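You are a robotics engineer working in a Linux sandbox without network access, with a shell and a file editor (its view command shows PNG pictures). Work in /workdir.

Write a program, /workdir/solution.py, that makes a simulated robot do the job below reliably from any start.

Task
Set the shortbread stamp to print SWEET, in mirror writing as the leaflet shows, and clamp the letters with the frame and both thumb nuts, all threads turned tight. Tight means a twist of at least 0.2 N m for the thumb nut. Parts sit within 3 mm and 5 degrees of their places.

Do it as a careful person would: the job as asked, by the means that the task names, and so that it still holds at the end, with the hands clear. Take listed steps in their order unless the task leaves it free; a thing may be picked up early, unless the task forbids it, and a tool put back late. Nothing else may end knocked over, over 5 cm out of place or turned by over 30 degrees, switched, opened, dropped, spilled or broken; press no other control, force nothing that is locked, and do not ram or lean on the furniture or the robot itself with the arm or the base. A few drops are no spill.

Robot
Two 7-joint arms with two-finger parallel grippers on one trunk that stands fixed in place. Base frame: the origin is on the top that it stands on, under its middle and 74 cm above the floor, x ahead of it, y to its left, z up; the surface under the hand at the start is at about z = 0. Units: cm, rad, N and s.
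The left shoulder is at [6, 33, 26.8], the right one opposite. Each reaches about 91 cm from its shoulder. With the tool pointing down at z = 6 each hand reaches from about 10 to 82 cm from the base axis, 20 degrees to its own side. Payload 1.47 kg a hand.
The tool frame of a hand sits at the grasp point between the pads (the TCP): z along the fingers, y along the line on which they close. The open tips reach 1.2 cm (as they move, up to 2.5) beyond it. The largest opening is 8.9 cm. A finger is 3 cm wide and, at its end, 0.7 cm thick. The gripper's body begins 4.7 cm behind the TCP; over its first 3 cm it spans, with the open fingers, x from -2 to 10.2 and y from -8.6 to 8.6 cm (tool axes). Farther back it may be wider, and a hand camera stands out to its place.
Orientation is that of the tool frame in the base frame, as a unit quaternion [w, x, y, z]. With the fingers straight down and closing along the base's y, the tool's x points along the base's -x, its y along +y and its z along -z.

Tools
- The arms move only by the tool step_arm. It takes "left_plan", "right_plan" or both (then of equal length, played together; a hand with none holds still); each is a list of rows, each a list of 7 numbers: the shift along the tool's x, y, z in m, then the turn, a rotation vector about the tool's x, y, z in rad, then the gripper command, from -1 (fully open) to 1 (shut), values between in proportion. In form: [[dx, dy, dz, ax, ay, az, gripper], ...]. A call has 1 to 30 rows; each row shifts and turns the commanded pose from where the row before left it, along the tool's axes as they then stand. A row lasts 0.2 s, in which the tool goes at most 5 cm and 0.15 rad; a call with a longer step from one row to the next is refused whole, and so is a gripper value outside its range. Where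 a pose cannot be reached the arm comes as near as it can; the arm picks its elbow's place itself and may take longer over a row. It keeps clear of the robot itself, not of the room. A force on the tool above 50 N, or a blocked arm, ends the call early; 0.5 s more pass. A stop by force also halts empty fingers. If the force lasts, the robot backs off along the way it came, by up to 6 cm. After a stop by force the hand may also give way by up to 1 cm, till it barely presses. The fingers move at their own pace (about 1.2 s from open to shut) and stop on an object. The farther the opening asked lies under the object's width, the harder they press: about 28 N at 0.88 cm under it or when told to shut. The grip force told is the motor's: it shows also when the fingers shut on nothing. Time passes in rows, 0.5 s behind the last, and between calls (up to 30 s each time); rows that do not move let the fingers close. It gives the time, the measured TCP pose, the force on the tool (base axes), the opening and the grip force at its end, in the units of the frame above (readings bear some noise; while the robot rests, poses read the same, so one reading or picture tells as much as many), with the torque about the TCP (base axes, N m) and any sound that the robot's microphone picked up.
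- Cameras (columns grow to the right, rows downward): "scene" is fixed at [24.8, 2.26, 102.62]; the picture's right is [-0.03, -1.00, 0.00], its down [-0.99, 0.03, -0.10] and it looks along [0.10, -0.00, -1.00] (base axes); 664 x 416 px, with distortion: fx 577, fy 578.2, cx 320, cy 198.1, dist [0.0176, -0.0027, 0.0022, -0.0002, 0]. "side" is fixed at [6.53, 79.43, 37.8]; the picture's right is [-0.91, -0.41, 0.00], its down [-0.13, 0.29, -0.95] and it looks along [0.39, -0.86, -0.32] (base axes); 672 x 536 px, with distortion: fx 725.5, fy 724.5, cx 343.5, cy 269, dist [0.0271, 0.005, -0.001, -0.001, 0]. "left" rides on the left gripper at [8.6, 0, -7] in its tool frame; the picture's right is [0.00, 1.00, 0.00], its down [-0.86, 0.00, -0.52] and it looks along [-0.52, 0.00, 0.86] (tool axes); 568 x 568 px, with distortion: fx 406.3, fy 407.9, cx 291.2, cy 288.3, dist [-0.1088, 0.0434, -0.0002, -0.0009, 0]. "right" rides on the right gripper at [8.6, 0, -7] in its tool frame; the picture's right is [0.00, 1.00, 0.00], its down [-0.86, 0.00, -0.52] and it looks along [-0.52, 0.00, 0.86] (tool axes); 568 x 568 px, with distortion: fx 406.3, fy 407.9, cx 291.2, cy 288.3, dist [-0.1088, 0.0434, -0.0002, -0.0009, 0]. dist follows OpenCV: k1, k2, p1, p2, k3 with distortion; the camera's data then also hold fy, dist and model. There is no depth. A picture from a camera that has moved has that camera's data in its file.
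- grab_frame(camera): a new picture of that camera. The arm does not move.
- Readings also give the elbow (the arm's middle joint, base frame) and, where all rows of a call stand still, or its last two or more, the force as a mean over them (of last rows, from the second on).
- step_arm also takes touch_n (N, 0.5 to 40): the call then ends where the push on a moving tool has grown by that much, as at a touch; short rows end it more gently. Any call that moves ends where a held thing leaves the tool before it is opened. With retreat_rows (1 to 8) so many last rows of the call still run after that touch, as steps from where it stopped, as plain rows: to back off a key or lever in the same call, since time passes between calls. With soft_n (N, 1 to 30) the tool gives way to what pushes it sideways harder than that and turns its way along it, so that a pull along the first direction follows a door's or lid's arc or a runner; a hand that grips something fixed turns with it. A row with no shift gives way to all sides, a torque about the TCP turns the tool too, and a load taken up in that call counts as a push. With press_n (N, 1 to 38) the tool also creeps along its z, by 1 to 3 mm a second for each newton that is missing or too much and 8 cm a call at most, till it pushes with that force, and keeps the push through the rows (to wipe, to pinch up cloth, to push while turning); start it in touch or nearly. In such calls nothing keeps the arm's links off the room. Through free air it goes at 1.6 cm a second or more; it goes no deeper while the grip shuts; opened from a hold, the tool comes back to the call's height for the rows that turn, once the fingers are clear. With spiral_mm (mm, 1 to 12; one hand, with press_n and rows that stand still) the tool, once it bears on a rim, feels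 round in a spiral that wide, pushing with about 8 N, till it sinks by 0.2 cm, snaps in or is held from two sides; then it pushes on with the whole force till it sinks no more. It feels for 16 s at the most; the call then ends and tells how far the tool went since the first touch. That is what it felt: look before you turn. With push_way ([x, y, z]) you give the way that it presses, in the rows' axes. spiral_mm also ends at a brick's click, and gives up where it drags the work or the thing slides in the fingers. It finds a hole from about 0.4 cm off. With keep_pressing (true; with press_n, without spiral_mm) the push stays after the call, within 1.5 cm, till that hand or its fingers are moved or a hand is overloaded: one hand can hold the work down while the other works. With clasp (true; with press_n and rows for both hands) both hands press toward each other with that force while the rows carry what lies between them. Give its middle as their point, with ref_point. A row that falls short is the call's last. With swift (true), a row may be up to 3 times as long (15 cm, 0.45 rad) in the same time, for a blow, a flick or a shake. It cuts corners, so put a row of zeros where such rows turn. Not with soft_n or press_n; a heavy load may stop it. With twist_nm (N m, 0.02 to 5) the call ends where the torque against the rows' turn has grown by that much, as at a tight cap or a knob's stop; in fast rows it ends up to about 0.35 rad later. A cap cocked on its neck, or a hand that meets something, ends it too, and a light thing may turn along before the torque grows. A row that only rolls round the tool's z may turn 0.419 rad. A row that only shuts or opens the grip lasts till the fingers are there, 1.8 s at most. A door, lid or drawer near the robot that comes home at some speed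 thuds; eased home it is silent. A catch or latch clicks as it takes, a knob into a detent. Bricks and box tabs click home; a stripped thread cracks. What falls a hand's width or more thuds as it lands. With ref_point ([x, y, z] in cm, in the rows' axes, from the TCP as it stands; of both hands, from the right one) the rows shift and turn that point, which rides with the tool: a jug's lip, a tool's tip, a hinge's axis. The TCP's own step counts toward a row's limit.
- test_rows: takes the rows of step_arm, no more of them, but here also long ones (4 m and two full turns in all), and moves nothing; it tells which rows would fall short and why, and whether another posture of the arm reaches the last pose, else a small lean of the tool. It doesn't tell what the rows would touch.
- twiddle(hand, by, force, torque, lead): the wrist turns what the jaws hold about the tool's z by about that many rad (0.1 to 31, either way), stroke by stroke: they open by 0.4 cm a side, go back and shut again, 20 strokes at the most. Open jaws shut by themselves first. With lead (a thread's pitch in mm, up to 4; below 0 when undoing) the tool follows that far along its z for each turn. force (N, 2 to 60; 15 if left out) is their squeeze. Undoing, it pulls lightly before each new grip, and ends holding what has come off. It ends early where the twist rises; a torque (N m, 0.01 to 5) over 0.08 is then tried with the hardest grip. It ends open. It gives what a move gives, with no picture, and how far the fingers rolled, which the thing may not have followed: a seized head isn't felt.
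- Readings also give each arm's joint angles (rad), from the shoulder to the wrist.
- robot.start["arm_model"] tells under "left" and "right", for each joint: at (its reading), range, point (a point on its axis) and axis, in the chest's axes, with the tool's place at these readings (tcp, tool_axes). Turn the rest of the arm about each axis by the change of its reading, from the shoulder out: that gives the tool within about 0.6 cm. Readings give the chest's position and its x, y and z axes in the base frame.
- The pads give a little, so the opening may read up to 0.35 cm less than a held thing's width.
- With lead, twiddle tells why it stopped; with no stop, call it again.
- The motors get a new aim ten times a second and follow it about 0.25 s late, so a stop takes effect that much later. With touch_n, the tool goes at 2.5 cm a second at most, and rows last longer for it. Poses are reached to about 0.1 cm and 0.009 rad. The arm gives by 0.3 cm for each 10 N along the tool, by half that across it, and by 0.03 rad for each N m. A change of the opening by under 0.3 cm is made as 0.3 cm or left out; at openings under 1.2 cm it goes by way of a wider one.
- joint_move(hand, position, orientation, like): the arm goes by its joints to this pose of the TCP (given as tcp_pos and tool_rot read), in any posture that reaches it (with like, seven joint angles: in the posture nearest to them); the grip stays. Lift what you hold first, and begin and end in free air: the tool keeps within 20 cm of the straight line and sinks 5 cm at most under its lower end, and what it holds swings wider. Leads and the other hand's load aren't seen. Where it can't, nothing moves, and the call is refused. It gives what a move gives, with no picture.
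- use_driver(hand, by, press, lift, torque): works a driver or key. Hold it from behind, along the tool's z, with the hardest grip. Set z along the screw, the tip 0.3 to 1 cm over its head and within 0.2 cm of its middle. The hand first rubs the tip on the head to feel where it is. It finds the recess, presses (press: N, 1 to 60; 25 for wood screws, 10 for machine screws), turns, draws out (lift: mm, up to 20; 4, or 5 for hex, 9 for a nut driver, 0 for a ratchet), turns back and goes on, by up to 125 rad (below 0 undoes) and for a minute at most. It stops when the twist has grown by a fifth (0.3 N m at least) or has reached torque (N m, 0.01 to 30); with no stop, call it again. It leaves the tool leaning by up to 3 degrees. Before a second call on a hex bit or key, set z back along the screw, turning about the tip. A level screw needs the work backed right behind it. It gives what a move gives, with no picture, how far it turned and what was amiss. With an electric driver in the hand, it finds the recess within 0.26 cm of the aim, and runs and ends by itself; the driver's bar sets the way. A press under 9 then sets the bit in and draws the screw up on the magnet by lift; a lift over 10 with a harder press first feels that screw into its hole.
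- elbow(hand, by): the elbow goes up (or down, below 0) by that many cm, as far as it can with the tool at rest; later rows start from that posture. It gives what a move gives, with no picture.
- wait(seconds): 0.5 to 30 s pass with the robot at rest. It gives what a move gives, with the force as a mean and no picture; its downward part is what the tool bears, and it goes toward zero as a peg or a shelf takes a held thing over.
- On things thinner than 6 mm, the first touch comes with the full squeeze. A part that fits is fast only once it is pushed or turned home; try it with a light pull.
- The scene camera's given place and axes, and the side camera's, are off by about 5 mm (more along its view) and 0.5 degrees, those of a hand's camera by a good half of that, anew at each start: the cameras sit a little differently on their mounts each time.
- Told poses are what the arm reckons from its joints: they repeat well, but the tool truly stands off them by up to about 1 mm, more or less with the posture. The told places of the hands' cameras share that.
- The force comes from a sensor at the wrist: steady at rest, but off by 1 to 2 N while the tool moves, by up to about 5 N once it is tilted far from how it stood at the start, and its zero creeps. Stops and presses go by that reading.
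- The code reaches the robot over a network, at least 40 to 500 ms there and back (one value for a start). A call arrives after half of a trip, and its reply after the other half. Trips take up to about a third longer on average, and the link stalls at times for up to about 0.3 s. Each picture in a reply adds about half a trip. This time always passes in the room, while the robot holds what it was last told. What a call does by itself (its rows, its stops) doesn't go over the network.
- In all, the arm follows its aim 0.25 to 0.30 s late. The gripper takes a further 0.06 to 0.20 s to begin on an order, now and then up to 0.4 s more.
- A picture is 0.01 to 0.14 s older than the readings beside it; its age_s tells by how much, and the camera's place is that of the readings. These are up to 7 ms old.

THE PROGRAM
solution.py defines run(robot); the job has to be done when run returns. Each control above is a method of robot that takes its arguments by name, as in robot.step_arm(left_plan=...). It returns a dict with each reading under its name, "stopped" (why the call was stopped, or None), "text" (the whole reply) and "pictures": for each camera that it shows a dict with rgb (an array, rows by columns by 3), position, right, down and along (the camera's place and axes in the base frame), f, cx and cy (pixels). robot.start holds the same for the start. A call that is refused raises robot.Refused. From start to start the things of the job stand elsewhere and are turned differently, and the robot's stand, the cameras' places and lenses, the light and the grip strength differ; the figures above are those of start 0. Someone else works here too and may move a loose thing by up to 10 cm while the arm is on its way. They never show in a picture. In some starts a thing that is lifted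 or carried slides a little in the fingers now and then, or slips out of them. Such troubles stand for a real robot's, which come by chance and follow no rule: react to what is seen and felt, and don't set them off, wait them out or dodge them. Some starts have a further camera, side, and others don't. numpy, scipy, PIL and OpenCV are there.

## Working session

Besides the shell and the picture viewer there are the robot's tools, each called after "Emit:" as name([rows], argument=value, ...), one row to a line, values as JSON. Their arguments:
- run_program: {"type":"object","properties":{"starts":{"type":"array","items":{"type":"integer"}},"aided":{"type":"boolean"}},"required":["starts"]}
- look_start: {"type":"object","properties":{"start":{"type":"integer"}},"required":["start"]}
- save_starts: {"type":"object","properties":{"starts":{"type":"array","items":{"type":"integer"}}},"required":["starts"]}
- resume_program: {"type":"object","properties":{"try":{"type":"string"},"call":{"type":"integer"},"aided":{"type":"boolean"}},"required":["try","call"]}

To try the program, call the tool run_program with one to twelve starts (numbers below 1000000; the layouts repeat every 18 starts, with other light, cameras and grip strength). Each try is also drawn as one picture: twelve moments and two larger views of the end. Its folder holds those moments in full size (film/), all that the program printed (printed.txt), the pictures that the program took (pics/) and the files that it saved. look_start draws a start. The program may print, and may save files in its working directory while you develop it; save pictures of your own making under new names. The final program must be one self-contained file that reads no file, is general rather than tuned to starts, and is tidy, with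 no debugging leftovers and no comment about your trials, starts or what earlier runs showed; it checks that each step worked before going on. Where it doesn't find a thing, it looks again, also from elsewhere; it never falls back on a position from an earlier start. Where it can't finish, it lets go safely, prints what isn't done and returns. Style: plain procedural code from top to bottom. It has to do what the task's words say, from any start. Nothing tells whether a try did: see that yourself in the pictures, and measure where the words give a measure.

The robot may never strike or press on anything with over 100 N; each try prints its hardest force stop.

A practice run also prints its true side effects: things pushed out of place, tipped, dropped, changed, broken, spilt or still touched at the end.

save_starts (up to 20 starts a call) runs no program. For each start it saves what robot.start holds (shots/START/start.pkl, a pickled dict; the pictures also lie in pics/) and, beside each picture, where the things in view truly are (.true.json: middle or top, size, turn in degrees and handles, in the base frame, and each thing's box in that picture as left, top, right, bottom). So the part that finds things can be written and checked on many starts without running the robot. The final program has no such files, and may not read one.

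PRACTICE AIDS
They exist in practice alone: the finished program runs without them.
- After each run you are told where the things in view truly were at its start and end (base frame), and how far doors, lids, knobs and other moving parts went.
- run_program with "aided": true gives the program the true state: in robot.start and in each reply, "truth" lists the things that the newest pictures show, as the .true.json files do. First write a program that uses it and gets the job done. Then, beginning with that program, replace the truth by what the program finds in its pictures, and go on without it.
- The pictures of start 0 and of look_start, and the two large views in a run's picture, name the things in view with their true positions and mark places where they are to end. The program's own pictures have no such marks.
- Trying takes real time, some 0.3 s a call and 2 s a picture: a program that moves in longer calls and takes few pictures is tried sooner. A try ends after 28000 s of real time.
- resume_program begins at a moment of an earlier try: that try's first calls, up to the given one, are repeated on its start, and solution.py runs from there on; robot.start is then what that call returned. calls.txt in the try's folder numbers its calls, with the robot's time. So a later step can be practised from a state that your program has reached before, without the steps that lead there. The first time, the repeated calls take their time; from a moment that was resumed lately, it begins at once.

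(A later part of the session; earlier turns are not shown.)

View /workdir/runs/030_start300006/film.png

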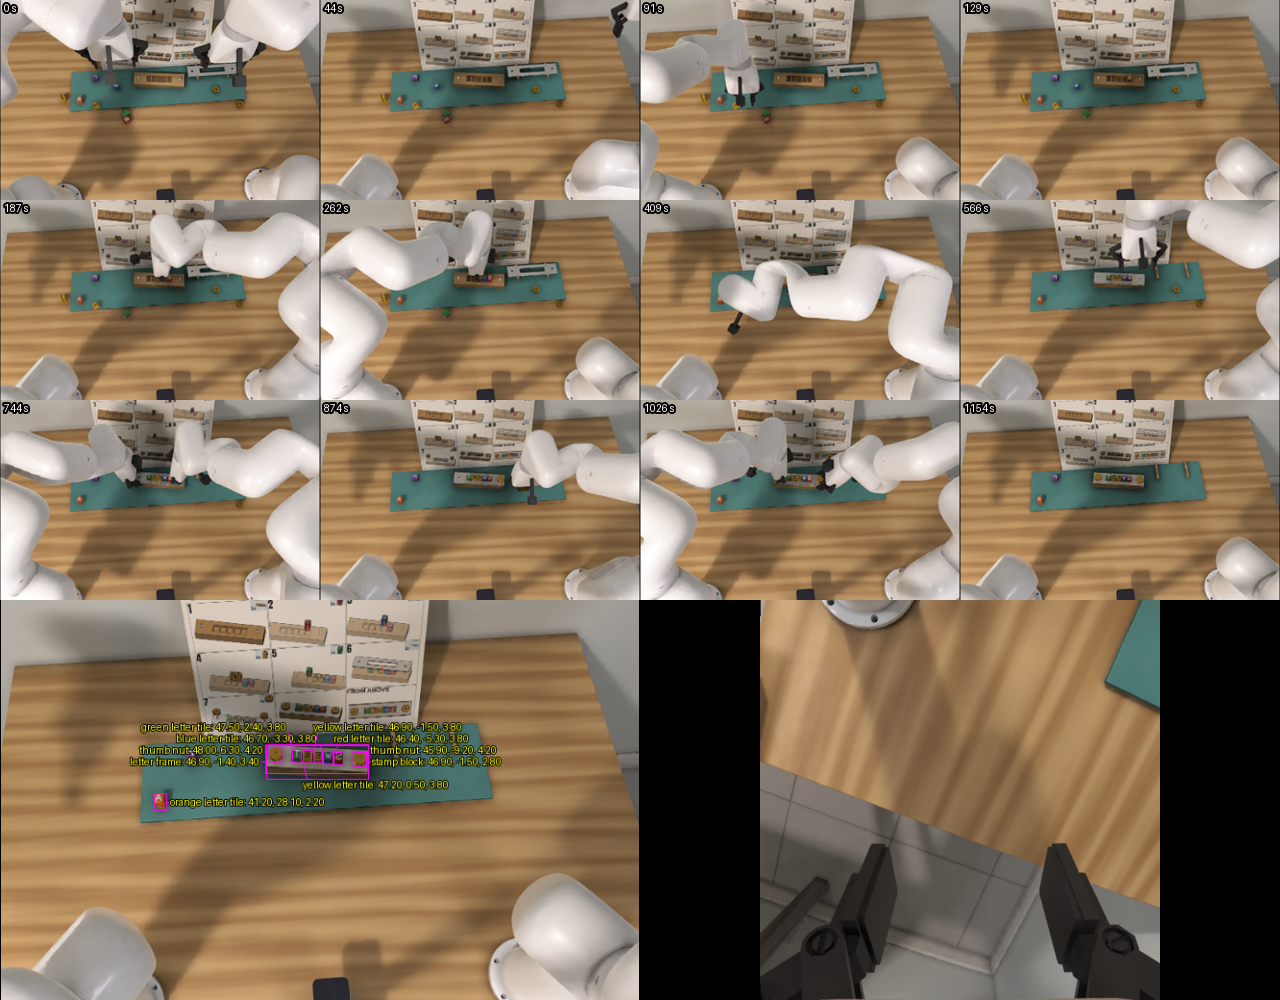

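View /workdir/runs/030_start300015/film.png

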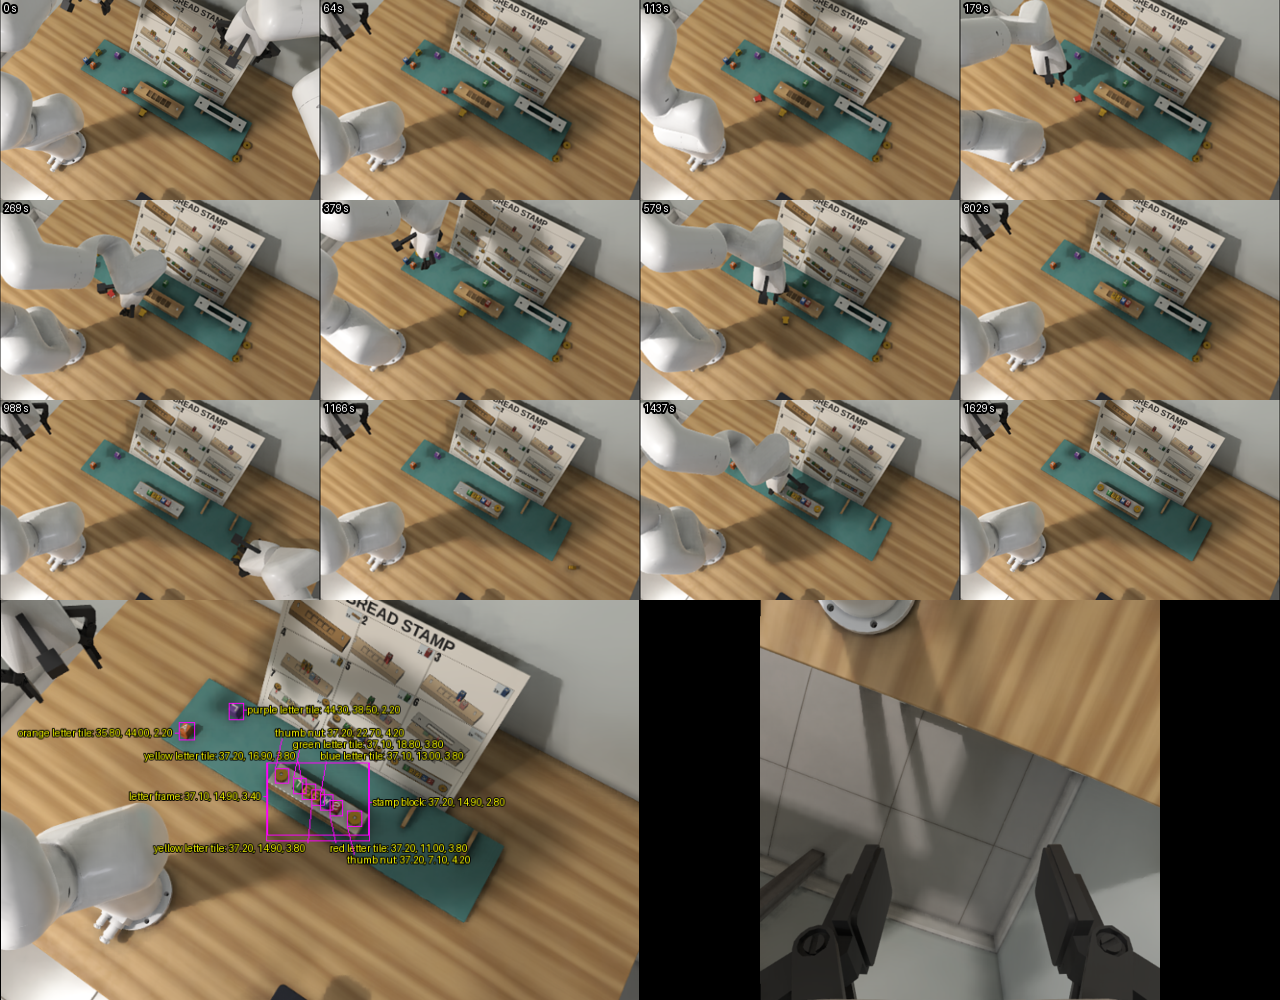

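```bash
cd /workdir && cp solution.py dev/solution_030.py && ls runs/030_start300006 && ls runs/030_start300006/film && ls runs/030_start300006/pics | tail -8 && tail -30 runs/030_start300006/calls.txt | cut -c1-260
```

```text
calls.txt
film
film.png
pics
printed.txt
solution.py
00_0s.png
01_44s.png
02_91s.png
03_129s.png
04_187s.png
05_262s.png
06_409s.png
07_566s.png
08_744s.png
09_874s.png
10_1026s.png
11_1154s.png
543_left.json
543_left.png
556_left.json
556_left.png
628_left.json
628_left.png
634_left.json
634_left.png
550 1095.3 s step_arm
551 1098.1 s step_arm
552 1099.3 s wait
553 1100.4 s step_arm
554 1102.3 s step_arm
555 1103.5 s wait
556 1104.4 s step_arm
557 1106.1 s step_arm
558 1108.5 s step_arm
559 1109.7 s wait
560 1110.6 s step_arm
561 1111.7 s step_arm
562 1113.4 s step_arm
563 1114.7 s step_arm
564 1116.6 s step_arm
565 1117.7 s step_arm
566 1123.3 s joint_move
567 1125.4 s step_arm
568 1127.3 s step_arm
569 1134.0 s joint_move
570 1136.3 s step_arm
571 1137.5 s wait
572 1137.7 s grab_frame
573 1140.3 s step_arm
574 1142.3 s joint_move
575 1145.3 s step_arm
576 1146.5 s wait
577 1146.7 s grab_frame
578 1150.9 s step_arm
579 1153.4 s joint_move
```

Emit:
run_program(starts=[300018,300019,300020,300021,300022,300023,410008,520011,630014,740017,850020,960023], aided=false)

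```text
start 300018: the program ran to its end; ended at 973 s after 500 calls; force stops 0; side effects: none; picture: runs/031_start300018/film.png
truly, at the start (base frame, cm): stamp block middle [36.5, 7.9, 2.7], turned -18.0 degrees; red letter tile middle [31.2, 16.9, 1.4], turned 10.0 degrees; blue letter tile middle [42.0, 34.1, 2.2], turned 51.0 degrees; yellow letter tile middle [50.7, 52.1, 1.4], turned 172.0 degrees; yellow letter tile middle [33.1, 24.2, 1.4], turned -54.0 degrees; green letter tile middle [45.4, 28.0, 2.2], turned -136.0 degrees; letter frame middle [49.7, -8.3, 2.3], turned -90.0 degrees; thumb nut middle [43.0, -15.7, 1.4], turned 171.0 degrees; thumb nut middle [41.0, -10.4, 1.4], turned 129.0 degrees; teal work board middle [45.7, 13.2, 1.0], turned -90.0 degrees; purple letter tile middle [49.9, 36.7, 2.2], turned 0.0 degrees; orange letter tile middle [41.4, 42.2, 2.2], turned -90.0 degrees; stamp leaflet middle [63.3, 13.1, 13.3], turned -90.0 degrees
truly, at the end (base frame, cm): stamp block middle [40.7, 9.1, 2.8], turned 89.0 degrees; red letter tile middle [40.6, 5.2, 3.8], turned 89.0 degrees; blue letter tile middle [40.7, 7.2, 3.8], turned -90.0 degrees; yellow letter tile middle [40.7, 11.1, 3.8], turned -91.0 degrees; yellow letter tile middle [40.7, 9.1, 3.8], turned -91.0 degrees; green letter tile middle [40.8, 13.0, 3.8], turned -91.0 degrees; letter frame middle [40.7, 9.2, 3.4], turned -91.0 degrees; thumb nut middle [40.8, 16.9, 4.2], turned -163.0 degrees; thumb nut middle [40.6, 1.3, 4.2], turned 125.0 degrees; orange letter tile middle [41.4, 42.2, 2.2], turned -90.0 degrees; purple letter tile middle [49.9, 36.7, 2.2], turned 0.0 degrees
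The stamp is set to print SWEET; the frame is on and both nuts are tight.

start 300019: the program ran to its end; ended at 1130 s after 552 calls; force stops 0; side effects: none; picture: runs/031_start300019/film.png
truly, at the start (base frame, cm): stamp block middle [40.0, 11.2, 2.8], turned -172.0 degrees; red letter tile middle [36.2, 34.0, 1.4], turned 13.0 degrees; blue letter tile middle [36.2, 48.4, 1.4], turned 155.0 degrees; yellow letter tile middle [35.8, 26.8, 0.8], turned 10.0 degrees; yellow letter tile middle [30.5, 19.0, 1.4], turned -111.0 degrees; green letter tile middle [49.6, 54.2, 1.4], turned 58.0 degrees; letter frame middle [49.8, -7.3, 2.3], turned -90.0 degrees; thumb nut middle [44.7, -8.4, 1.4], turned -109.0 degrees; thumb nut middle [40.9, -0.1, 1.4], turned 100.0 degrees; purple letter tile middle [49.6, 37.7, 2.2], turned 0.0 degrees; orange letter tile middle [41.1, 43.3, 2.2], turned -90.0 degrees; stamp leaflet middle [63.2, 14.2, 13.3], turned -90.0 degrees; teal work board middle [45.6, 14.3, 1.0], turned -90.0 degrees
truly, at the end (base frame, cm): stamp block middle [44.6, 15.9, 2.8], turned 89.0 degrees; red letter tile middle [44.5, 12.1, 3.8], turned 89.0 degrees; blue letter tile middle [44.5, 14.0, 3.8], turned -91.0 degrees; yellow letter tile middle [44.6, 15.9, 3.8], turned -91.0 degrees; yellow letter tile middle [44.6, 17.9, 3.8], turned -91.0 degrees; green letter tile middle [44.7, 19.8, 3.8], turned -91.0 degrees; letter frame middle [44.6, 15.9, 3.5], turned -92.0 degrees; thumb nut middle [44.7, 23.7, 4.2], turned 81.0 degrees; thumb nut middle [44.4, 8.1, 4.3], turned 106.0 degrees; orange letter tile middle [41.1, 43.2, 2.2], turned -90.0 degrees; purple letter tile middle [49.7, 37.7, 2.2], turned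 0.0 degrees
The stamp is set to print SWEET; the frame is on and both nuts are tight.

start 300020: the program ran to its end; ended at 1115 s after 591 calls; force stops 0; side effects: none; picture: runs/031_start300020/film.png
truly, at the start (base frame, cm): stamp block middle [30.8, 18.4, 2.5], turned -85.0 degrees; red letter tile middle [27.5, 39.1, 1.4], turned -140.0 degrees; blue letter tile middle [41.0, 50.6, 2.2], turned -132.0 degrees; yellow letter tile middle [27.4, 43.8, 1.4], turned -126.0 degrees; yellow letter tile middle [28.7, 41.4, 0.8], turned 174.0 degrees; green letter tile middle [38.7, 24.1, 2.2], turned -126.0 degrees; letter frame middle [44.5, -1.5, 2.3], turned -90.0 degrees; thumb nut middle [37.9, 13.6, 1.4], turned 129.0 degrees; thumb nut middle [39.4, 5.4, 1.4], turned -172.0 degrees; stamp leaflet middle [57.9, 20.0, 13.3], turned -90.0 degrees; teal work board middle [40.3, 20.0, 1.0], turned -90.0 degrees
truly, at the end (base frame, cm): stamp block middle [28.3, 7.8, 2.0], turned -91.0 degrees; red letter tile middle [28.2, 3.9, 3.0], turned 88.0 degrees; blue letter tile middle [28.2, 5.8, 3.0], turned -91.0 degrees; yellow letter tile middle [28.3, 9.7, 3.0], turned -91.0 degrees; yellow letter tile middle [28.2, 7.8, 3.0], turned -91.0 degrees; green letter tile middle [28.3, 11.7, 3.0], turned -91.0 degrees; letter frame middle [28.3, 7.8, 2.7], turned -91.0 degrees; thumb nut middle [28.5, 15.6, 3.4], turned 124.0 degrees; thumb nut middle [28.1, 0.0, 3.5], turned -117.0 degrees; orange letter tile middle [35.8, 49.0, 2.2], turned -90.0 degrees; purple letter tile middle [44.3, 43.5, 2.2], turned 0.0 degrees; teal work board middle [40.3, 20.0, 1.0], turned -90.0 degrees
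The stamp is set to print SWEET; the frame is on and both nuts are tight.

start 300021: the program ran to its end; ended at 1243 s after 594 calls; force stops 0; side effects: none; picture: runs/031_start300021/film.png
truly, at the start (base frame, cm): stamp block middle [36.1, 7.9, 2.6], turned 1.0 degrees; red letter tile middle [30.8, 25.2, 1.4], turned -73.0 degrees; blue letter tile middle [43.5, 45.6, 1.4], turned -109.0 degrees; yellow letter tile middle [41.8, 19.8, 2.2], turned 19.0 degrees; yellow letter tile middle [36.2, 44.9, 1.4], turned -78.0 degrees; green letter tile middle [35.9, 19.8, 1.7], turned 53.0 degrees; letter frame middle [50.3, -13.3, 2.3], turned -89.0 degrees; thumb nut middle [43.6, -5.4, 1.4], turned 110.0 degrees; thumb nut middle [37.4, -19.0, 1.0], turned -23.0 degrees; orange letter tile middle [40.7, 37.0, 2.2], turned -89.0 degrees; purple letter tile middle [49.3, 31.7, 2.2], turned 1.0 degrees; stamp leaflet middle [63.4, 8.4, 13.3], turned -89.0 degrees; teal work board middle [45.7, 8.1, 1.0], turned -89.0 degrees
truly, at the end (base frame, cm): stamp block middle [33.7, 3.0, 2.0], turned 89.0 degrees; red letter tile middle [33.7, -0.9, 3.0], turned -91.0 degrees; blue letter tile middle [33.7, 1.0, 3.0], turned -91.0 degrees; yellow letter tile middle [33.7, 3.0, 3.0], turned -91.0 degrees; yellow letter tile middle [33.7, 4.9, 3.0], turned -91.0 degrees; green letter tile middle [33.8, 6.9, 3.0], turned -91.0 degrees; letter frame middle [33.7, 2.9, 2.7], turned -90.0 degrees; thumb nut middle [33.6, -4.8, 3.4], turned 105.0 degrees; thumb nut middle [33.8, 10.8, 3.4], turned 153.0 degrees; orange letter tile middle [40.7, 37.0, 2.2], turned -89.0 degrees; purple letter tile middle [49.3, 31.7, 2.2], turned 1.0 degrees
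Looking again: the nut slipped out of the fingers.
The stamp is set to print SWEET; the frame is on and both nuts are tight.

start 300022: the program ran to its end; ended at 999 s after 497 calls; force stops 0; side effects: none; picture: runs/031_start300022/film.png
truly, at the start (base frame, cm): stamp block middle [42.3, 10.0, 2.8], turned -90.0 degrees; red letter tile middle [31.6, 16.8, 1.4], turned -51.0 degrees; blue letter tile middle [47.7, 14.1, 2.2], turned 169.0 degrees; yellow letter tile middle [35.8, 34.1, 1.4], turned -68.0 degrees; yellow letter tile middle [37.9, 44.4, 1.4], turned -172.0 degrees; green letter tile middle [32.1, 21.6, 1.4], turned -7.0 degrees; letter frame middle [49.5, -11.5, 2.3], turned -90.0 degrees; thumb nut middle [47.6, 0.7, 1.4], turned -97.0 degrees; thumb nut middle [43.3, -11.7, 1.4], turned -88.0 degrees; purple letter tile middle [49.3, 33.5, 2.2], turned 0.0 degrees; orange letter tile middle [40.8, 39.0, 2.2], turned -90.0 degrees; stamp leaflet middle [62.9, 10.0, 13.3], turned -90.0 degrees; teal work board middle [45.3, 10.0, 1.0], turned -90.0 degrees
truly, at the end (base frame, cm): stamp block middle [41.9, 9.9, 2.8], turned -90.0 degrees; red letter tile middle [41.9, 6.0, 3.8], turned 90.0 degrees; blue letter tile middle [41.9, 8.0, 3.8], turned -90.0 degrees; yellow letter tile middle [41.9, 9.9, 3.8], turned -90.0 degrees; yellow letter tile middle [41.9, 11.9, 3.8], turned -90.0 degrees; green letter tile middle [41.9, 13.8, 3.8], turned -90.0 degrees; letter frame middle [41.9, 10.0, 3.4], turned -90.0 degrees; thumb nut middle [41.9, 2.1, 4.2], turned -101.0 degrees; thumb nut middle [41.9, 17.7, 4.2], turned -63.0 degrees; orange letter tile middle [40.8, 39.0, 2.2], turned -90.0 degrees;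 purple letter tile middle [49.3, 33.5, 2.2], turned 0.0 degrees
The stamp is set to print SWEET; the frame is on and both nuts are tight.

start 300023: the program ran to its end; ended at 1549 s after 729 calls; force stops 0; side effects: none; picture: runs/031_start300023/film.png
truly, at the start (base frame, cm): stamp block middle [38.9, -19.8, 2.8], turned 22.0 degrees; red letter tile middle [50.4, -5.1, 2.2], turned -108.0 degrees; blue letter tile middle [45.9, -6.3, 2.2], turned 153.0 degrees; yellow letter tile middle [41.6, 14.9, 1.4], turned 172.0 degrees; yellow letter tile middle [46.0, -1.4, 2.2], turned 153.0 degrees; green letter tile middle [51.3, 10.2, 2.2], turned 169.0 degrees; letter frame middle [49.5, -41.5, 2.3], turned -90.0 degrees; thumb nut middle [36.0, -41.0, 0.9], turned 109.0 degrees; thumb nut middle [40.8, -53.9, 1.0], turned 17.0 degrees; purple letter tile middle [49.3, 3.5, 2.2], turned 0.0 degrees; orange letter tile middle [40.8, 9.0, 2.2], turned -90.0 degrees; stamp leaflet middle [62.9, -20.0, 13.3], turned -90.0 degrees; teal work board middle [45.3, -20.0, 1.0], turned -90.0 degrees
truly, at the end (base frame, cm): stamp block middle [40.1, -21.9, 2.8], turned 89.0 degrees; red letter tile middle [40.0, -25.8, 3.8], turned -91.0 degrees; blue letter tile middle [40.1, -23.9, 3.8], turned -91.0 degrees; yellow letter tile middle [40.1, -19.9, 3.8], turned -91.0 degrees; yellow letter tile middle [40.1, -21.9, 3.8], turned -91.0 degrees; green letter tile middle [40.2, -18.0, 3.8], turned -92.0 degrees; letter frame middle [40.0, -21.8, 3.4], turned -91.0 degrees; thumb nut middle [40.0, -29.7, 4.2], turned 27.0 degrees; thumb nut middle [40.3, -14.1, 4.2], turned -78.0 degrees
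Looking again: the T tile slipped out of the fingers.
Looking again: the nut slipped out of the fingers.
Looking again: the nut slipped out of the fingers.
The stamp is set to print SWEET; the frame is on and both nuts are tight.

start 410008: the program ran to its end; ended at 1150 s after 502 calls; force stops 0; side effects: none; picture: runs/031_start410008/film.png
truly, at the start (base frame, cm): stamp block middle [42.5, 19.5, 2.8], turned -90.0 degrees; red letter tile middle [32.0, 35.9, 1.4], turned -100.0 degrees; blue letter tile middle [45.1, 47.9, 2.2], turned -54.0 degrees; yellow letter tile middle [33.7, 31.5, 1.4], turned -81.0 degrees; yellow letter tile middle [35.7, 24.6, 1.4], turned 99.0 degrees; green letter tile middle [48.2, 34.0, 2.2], turned -23.0 degrees; letter frame middle [49.6, -2.1, 2.3], turned -90.0 degrees; thumb nut middle [40.4, -11.8, 1.4], turned 159.0 degrees; thumb nut middle [48.6, 10.8, 1.4], turned -142.0 degrees; purple letter tile middle [49.6, 42.9, 2.2], turned 0.0 degrees; orange letter tile middle [41.1, 48.5, 2.2], turned -90.0 degrees; stamp leaflet middle [63.1, 19.4, 13.3], turned -90.0 degrees; teal work board middle [45.5, 19.4, 1.0], turned -90.0 degrees
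truly, at the end (base frame, cm): stamp block middle [42.4, 19.6, 2.8], turned -91.0 degrees; red letter tile middle [42.3, 15.7, 3.8], turned -91.0 degrees; blue letter tile middle [42.4, 17.7, 3.8], turned -91.0 degrees; yellow letter tile middle [42.4, 21.6, 3.8], turned -91.0 degrees; yellow letter tile middle [42.4, 19.6, 3.8], turned -91.0 degrees; green letter tile middle [42.5, 23.5, 3.8], turned -91.0 degrees; letter frame middle [42.4, 19.7, 3.4], turned -91.0 degrees; thumb nut middle [42.5, 27.4, 4.2], turned -144.0 degrees; thumb nut middle [42.3, 11.8, 4.2], turned -149.0 degrees; orange letter tile middle [41.2, 48.5, 2.2], turned -90.0 degrees; purple letter tile middle [49.6, 42.9, 2.2], turned 0.0 degrees
The stamp is set to print SWEET; the frame is on and both nuts are tight.

start 520011: the program ran to its end; ended at 1483 s after 743 calls; force stops 0; side effects: none; picture: runs/031_start520011/film.png
truly, at the start (base frame, cm): stamp block middle [37.3, 15.0, 2.8], turned -90.0 degrees; red letter tile middle [33.6, 27.7, 2.2], turned 20.0 degrees; blue letter tile middle [35.9, 47.5, 2.2], turned -16.0 degrees; yellow letter tile middle [41.5, 45.7, 2.2], turned 77.0 degrees; yellow letter tile middle [30.1, 17.6, 0.8], turned 2.0 degrees; green letter tile middle [44.3, 16.3, 2.2], turned 85.0 degrees; letter frame middle [44.5, -6.5, 2.3], turned -90.0 degrees; thumb nut middle [39.9, -19.8, 0.6], turned 17.0 degrees; thumb nut middle [33.7, -18.6, 1.1], turned -11.0 degrees; purple letter tile middle [44.3, 38.5, 2.2], turned 0.0 degrees; orange letter tile middle [35.8, 44.0, 2.2], turned -90.0 degrees; stamp leaflet middle [57.9, 15.0, 13.3], turned -90.0 degrees; teal work board middle [40.3, 15.0, 1.0], turned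 -90.0 degrees
truly, at the end (base frame, cm): stamp block middle [37.5, 15.0, 2.8], turned -90.0 degrees; red letter tile middle [37.4, 11.1, 3.8], turned 89.0 degrees; blue letter tile middle [37.5, 13.1, 3.8], turned -91.0 degrees; yellow letter tile middle [37.5, 16.9, 3.8], turned -90.0 degrees; yellow letter tile middle [37.5, 15.0, 3.8], turned -91.0 degrees; green letter tile middle [37.5, 18.9, 3.8], turned -91.0 degrees; letter frame middle [37.5, 15.0, 3.4], turned 90.0 degrees; thumb nut middle [37.5, 22.8, 4.2], turned 100.0 degrees; thumb nut middle [37.4, 7.2, 4.3], turned 138.0 degrees; orange letter tile middle [35.8, 44.0, 2.2], turned -90.0 degrees; purple letter tile middle [44.3, 38.5, 2.2], turned 0.0 degrees
Looking again: the T tile slipped out of the fingers.
Looking again: the frame slipped out of the fingers.
Looking again: the nut slipped out of the fingers.
Looking again: the nut slipped out of the fingers.
The stamp is set to print SWEET; the frame is on and both nuts are tight.

start 630014: the program ran to its end; ended at 1221 s after 592 calls; force stops 0; side effects: none; picture: runs/031_start630014/film.png
truly, at the start (base frame, cm): stamp block middle [30.8, 18.4, 2.5], turned -85.0 degrees; red letter tile middle [27.5, 39.1, 1.4], turned -140.0 degrees; blue letter tile middle [41.0, 50.6, 2.2], turned -132.0 degrees; yellow letter tile middle [27.4, 43.8, 1.4], turned -126.0 degrees; yellow letter tile middle [28.7, 41.4, 0.8], turned 174.0 degrees; green letter tile middle [38.7, 24.1, 2.2], turned -126.0 degrees; letter frame middle [44.5, -1.5, 2.3], turned -90.0 degrees; thumb nut middle [37.9, 13.6, 1.4], turned 129.0 degrees; thumb nut middle [39.4, 5.4, 1.4], turned -172.0 degrees; orange letter tile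 middle [35.8, 49.0, 2.2], turned -90.0 degrees; purple letter tile middle [44.3, 43.5, 2.2], turned 0.0 degrees; stamp leaflet middle [57.9, 20.0, 13.3], turned -90.0 degrees; teal work board middle [40.3, 20.0, 1.0], turned -90.0 degrees
truly, at the end (base frame, cm): stamp block middle [28.6, 7.8, 2.0], turned 89.0 degrees; red letter tile middle [28.6, 3.8, 3.0], turned 89.0 degrees; blue letter tile middle [28.6, 5.8, 3.0], turned -92.0 degrees; yellow letter tile middle [28.7, 9.7, 3.0], turned -91.0 degrees; yellow letter tile middle [28.6, 7.8, 3.0], turned -91.0 degrees; green letter tile middle [28.7, 11.6, 3.0], turned -91.0 degrees; letter frame middle [28.7, 7.8, 2.7], turned -91.0 degrees; thumb nut middle [28.7, 15.6, 3.4], turned 115.0 degrees; thumb nut middle [28.5, 0.0, 3.5], turned -146.0 degrees; orange letter tile middle [35.8, 49.0, 2.2], turned -90.0 degrees; purple letter tile middle [44.3, 43.5, 2.2], turned 0.0 degrees; teal work board middle [40.3, 20.0, 1.0], turned -90.0 degrees
The stamp is set to print SWEET; the frame is on and both nuts are tight.

start 740017: the program ran to its end; ended at 1035 s after 495 calls; force stops 0; side effects: none; picture: runs/031_start740017/film.png
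truly, at the start (base frame, cm): stamp block middle [39.7, 13.3, 2.8], turned 73.0 degrees; red letter tile middle [50.4, 51.3, 2.2], turned 115.0 degrees; blue letter tile middle [32.9, 38.0, 1.4], turned -158.0 degrees; yellow letter tile middle [31.1, 22.5, 1.4], turned 31.0 degrees; yellow letter tile middle [39.4, 45.5, 2.2], turned 119.0 degrees; green letter tile middle [40.9, 60.7, 1.4], turned -83.0 degrees; letter frame middle [49.5, -1.5, 2.3], turned -90.0 degrees; thumb nut middle [48.6, 16.1, 1.4], turned 20.0 degrees; thumb nut middle [42.1, -0.5, 1.4], turned 143.0 degrees; orange letter tile middle [40.8, 49.0, 2.2], turned -90.0 degrees; purple letter tile middle [49.3, 43.5, 2.2], turned 0.0 degrees; teal work board middle [45.3, 20.0, 1.0], turned -90.0 degrees; stamp leaflet middle [62.9, 20.0, 13.3], turned -90.0 degrees
truly, at the end (base frame, cm): stamp block middle [40.4, 16.7, 2.8], turned -90.0 degrees; red letter tile middle [40.4, 12.8, 3.8], turned 90.0 degrees; blue letter tile middle [40.4, 14.7, 3.8], turned -90.0 degrees; yellow letter tile middle [40.4, 16.7, 3.8], turned -90.0 degrees; yellow letter tile middle [40.4, 18.7, 3.8], turned -90.0 degrees; green letter tile middle [40.4, 20.6, 3.8], turned -90.0 degrees; letter frame middle [40.4, 16.7, 3.4], turned -91.0 degrees; thumb nut middle [40.4, 24.5, 4.2], turned 5.0 degrees; thumb nut middle [40.3, 8.9, 4.2], turned 142.0 degrees; orange letter tile middle [40.8, 49.0, 2.2], turned -90.0 degrees; purple letter tile middle [49.3, 43.5, 2.2], turned 0.0 degrees
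The stamp is set to print SWEET; the frame is on and both nuts are tight.

start 850020: the program ran to its end; ended at 1005 s after 516 calls; force stops 0; side effects: none; picture: runs/031_start850020/film.png
truly, at the start (base frame, cm): stamp block middle [42.8, 10.2, 2.8], turned -89.0 degrees; red letter tile middle [35.9, 22.9, 1.4], turned 175.0 degrees; blue letter tile middle [31.1, 16.3, 1.4], turned 109.0 degrees; yellow letter tile middle [35.9, 33.8, 1.4], turned -56.0 degrees; yellow letter tile middle [48.6, 52.5, 1.4], turned 129.0 degrees; green letter tile middle [30.3, 23.9, 1.4], turned 40.0 degrees; letter frame middle [50.3, -11.2, 2.3], turned -89.0 degrees; thumb nut middle [49.6, 10.3, 1.4], turned 94.0 degrees; thumb nut middle [38.2, -15.2, 1.4], turned -131.0 degrees; purple letter tile middle [49.5, 33.8, 2.2], turned 1.0 degrees; orange letter tile middle [40.9, 39.2, 2.2], turned -89.0 degrees; teal work board middle [45.8, 10.2, 1.0], turned -89.0 degrees; stamp leaflet middle [63.4, 10.5, 13.3], turned -89.0 degrees
truly, at the end (base frame, cm): stamp block middle [42.5, 10.2, 2.8], turned -89.0 degrees; red letter tile middle [42.6, 6.2, 3.8], turned -89.0 degrees; blue letter tile middle [42.6, 8.2, 3.8], turned -89.0 degrees; yellow letter tile middle [42.5, 10.2, 3.8], turned -89.0 degrees; yellow letter tile middle [42.5, 12.1, 3.8], turned -89.0 degrees; green letter tile middle [42.4, 14.1, 3.8], turned -89.0 degrees; letter frame middle [42.5, 10.2, 3.4], turned -89.0 degrees; thumb nut middle [42.7, 2.4, 4.2], turned 104.0 degrees; thumb nut middle [42.4, 18.0, 4.2], turned -101.0 degrees; orange letter tile middle [40.9, 39.2, 2.2], turned -89.0 degrees; purple letter tile middle [49.5, 33.8, 2.2], turned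 1.0 degrees
Looking again: the nut is not where it was.
The stamp is set to print SWEET; the frame is on and both nuts are tight.

start 960023: the program ran to its end; ended at 1523 s after 733 calls; force stops 0; side effects: none; picture: runs/031_start960023/film.png
truly, at the start (base frame, cm): stamp block middle [38.3, 8.4, 2.8], turned -1.0 degrees; red letter tile middle [45.3, 23.1, 2.2], turned 58.0 degrees; blue letter tile middle [31.3, 42.1, 1.4], turned 129.0 degrees; yellow letter tile middle [57.9, 38.1, 0.8], turned 61.0 degrees; yellow letter tile middle [34.8, 22.7, 0.8], turned 142.0 degrees; green letter tile middle [30.6, 23.1, 1.4], turned -89.0 degrees; letter frame middle [49.5, -11.5, 2.3], turned -90.0 degrees; thumb nut middle [41.1, -16.4, 1.4], turned 7.0 degrees; thumb nut middle [38.4, -25.0, 0.6], turned 158.0 degrees; stamp leaflet middle [62.9, 10.0, 13.3], turned -90.0 degrees; purple letter tile middle [49.3, 33.5, 2.2], turned 0.0 degrees; orange letter tile middle [40.8, 39.0, 2.2], turned -90.0 degrees; teal work board middle [45.3, 10.0, 1.0], turned -90.0 degrees
truly, at the end (base frame, cm): stamp block middle [39.9, 5.5, 2.8], turned 87.0 degrees; red letter tile middle [39.7, 1.6, 3.8], turned 87.0 degrees; blue letter tile middle [39.8, 3.6, 3.8], turned -93.0 degrees; yellow letter tile middle [40.1, 7.5, 3.8], turned -93.0 degrees; yellow letter tile middle [40.0, 5.6, 3.8], turned -93.0 degrees; green letter tile middle [40.1, 9.4, 3.8], turned -92.0 degrees; letter frame middle [39.9, 5.5, 3.4], turned -93.0 degrees; thumb nut middle [39.5, -2.2, 4.2], turned 33.0 degrees; thumb nut middle [40.3, 13.3, 4.2], turned -130.0 degrees; orange letter tile middle [40.8, 39.0, 2.2], turned -90.0 degrees; purple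 letter tile middle [49.3, 33.5, 2.2], turned 0.0 degrees
Looking again: the block slipped out of the fingers.
Looking again: the block slipped out of the fingers.
Looking again: the E tile is not where it was.
Looking again: the nut slipped out of the fingers.
The stamp is set to print SWEET; the frame is on and both nuts are tight.
```

```bash
cd /workdir && cmp solution.py runs/031_start960023/solution.py && cmp solution.py runs/030_start300006/solution.py && echo "same file as run" 
cat runs/03[01]_start*/printed.txt | grep -E "Looking again|Not done|is set" | sort | uniq -c
echo "tries with slips: $(grep -l slipped runs/03[01]_start*/printed.txt | wc -l); slips: $(cat runs/03[01]_start*/printed.txt | grep -c slipped)"
python - <<'E'
import glob, os, cv2, numpy as np
tiles=[]
for d in sorted(glob.glob('runs/03[01]_start*')):
    pics=sorted(glob.glob(d+'/pics/*.png'), key=lambda p:int(os.path.basename(p).split('_')[0]))
    def red(p):
        im=cv2.imread(p).astype(float)+6
        return ((im[...,2]/im[...,1]>2.0)).sum()
    p=max(pics[-2:],key=red)
    im=cv2.imread(p)[60:400]
    im=cv2.resize(im,(426,255),interpolation=cv2.INTER_AREA)
    cv2.putText(im,d.split('start')[1],(4,248),0,0.6,(255,255,255),2)
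    tiles.append(im)
cv2.imwrite('dev/ends_030_031.png',np.vstack([np.hstack(tiles[i:i+4]) for i in range(0,24,4)]))
E
```

```text
same file as run
      2 Looking again: the E tile is not where it was.
      1 Looking again: the E tile slipped out of the fingers.
      3 Looking again: the S tile is not where it was.
      2 Looking again: the S tile slipped out of the fingers.
      6 Looking again: the T tile slipped out of the fingers.
      1 Looking again: the W tile slipped out of the fingers.
      2 Looking again: the block slipped out of the fingers.
      2 Looking again: the frame slipped out of the fingers.
      1 Looking again: the left hand finds no free way.
      1 Looking again: the nut is not where it was.
      7 Looking again: the nut slipped out of the fingers.
     24 The stamp is set to print SWEET; the frame is on and both nuts are tight.
tries with slips: 7; slips: 21
```

View /workdir/runs/031_start300023/film.png

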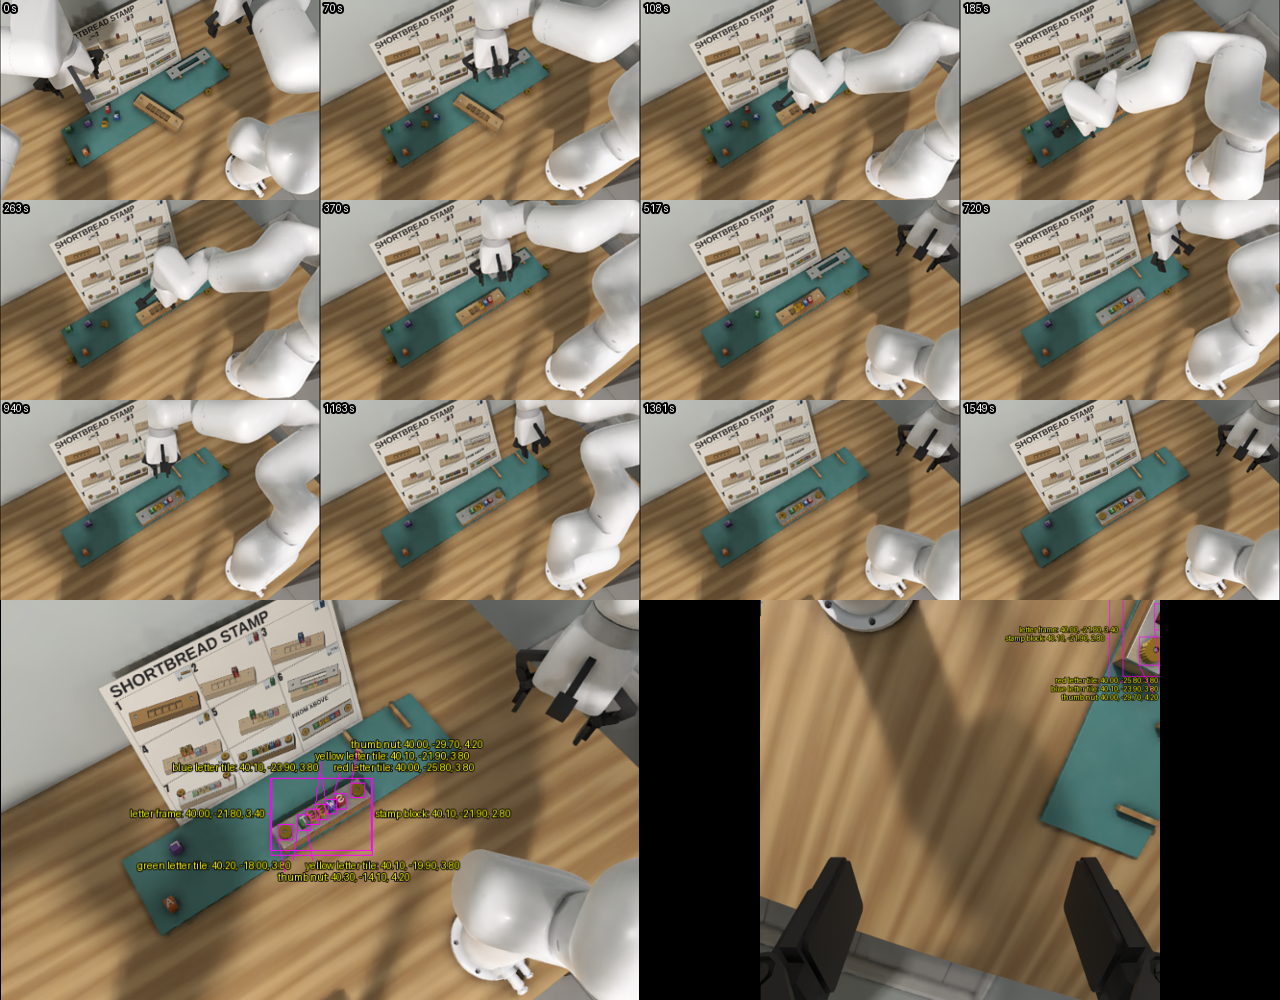

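View /workdir/dev/ends_030_031.png

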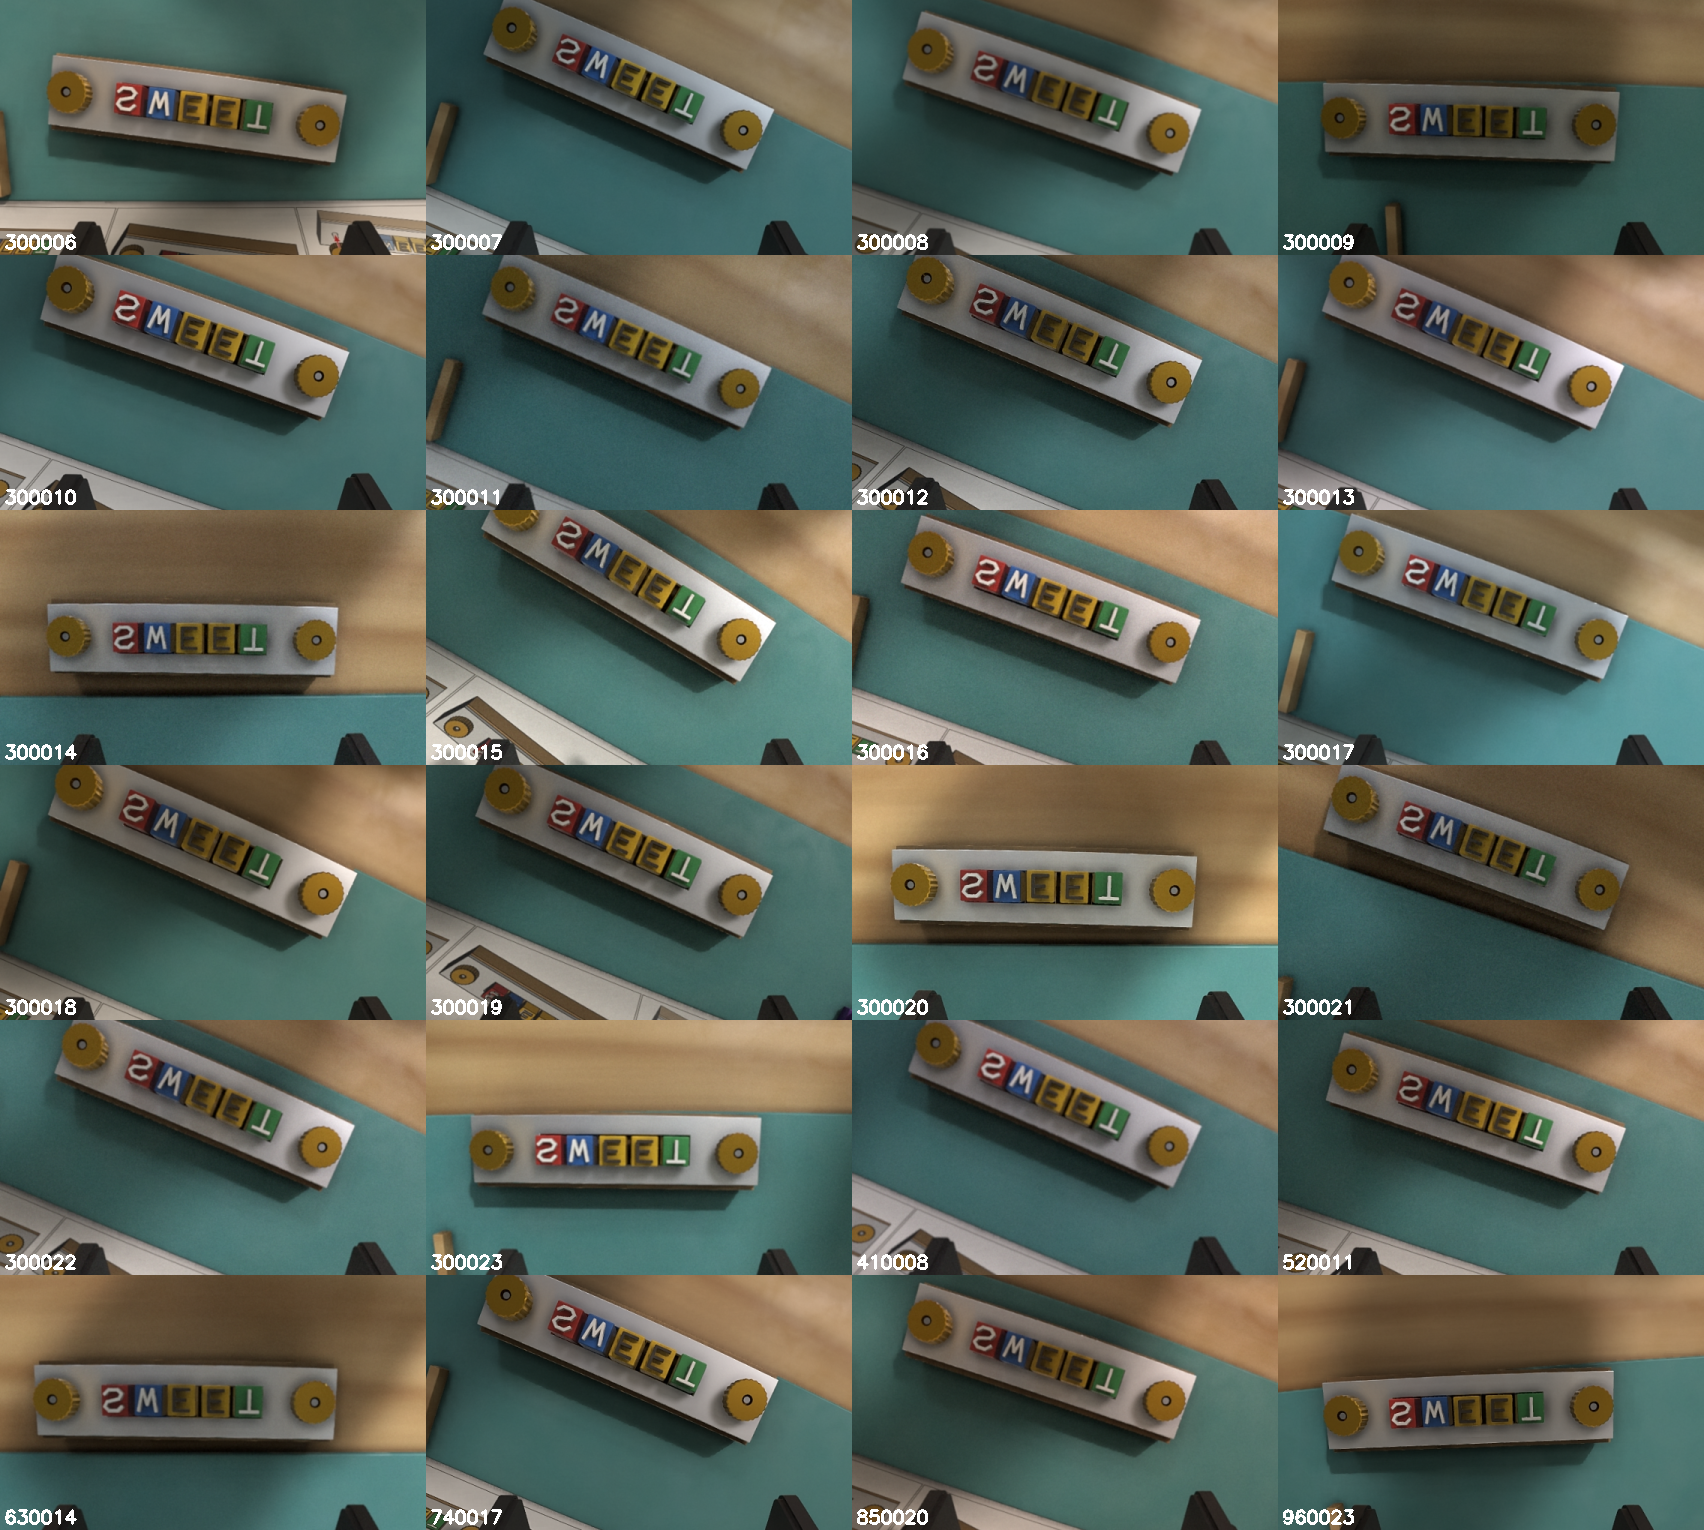

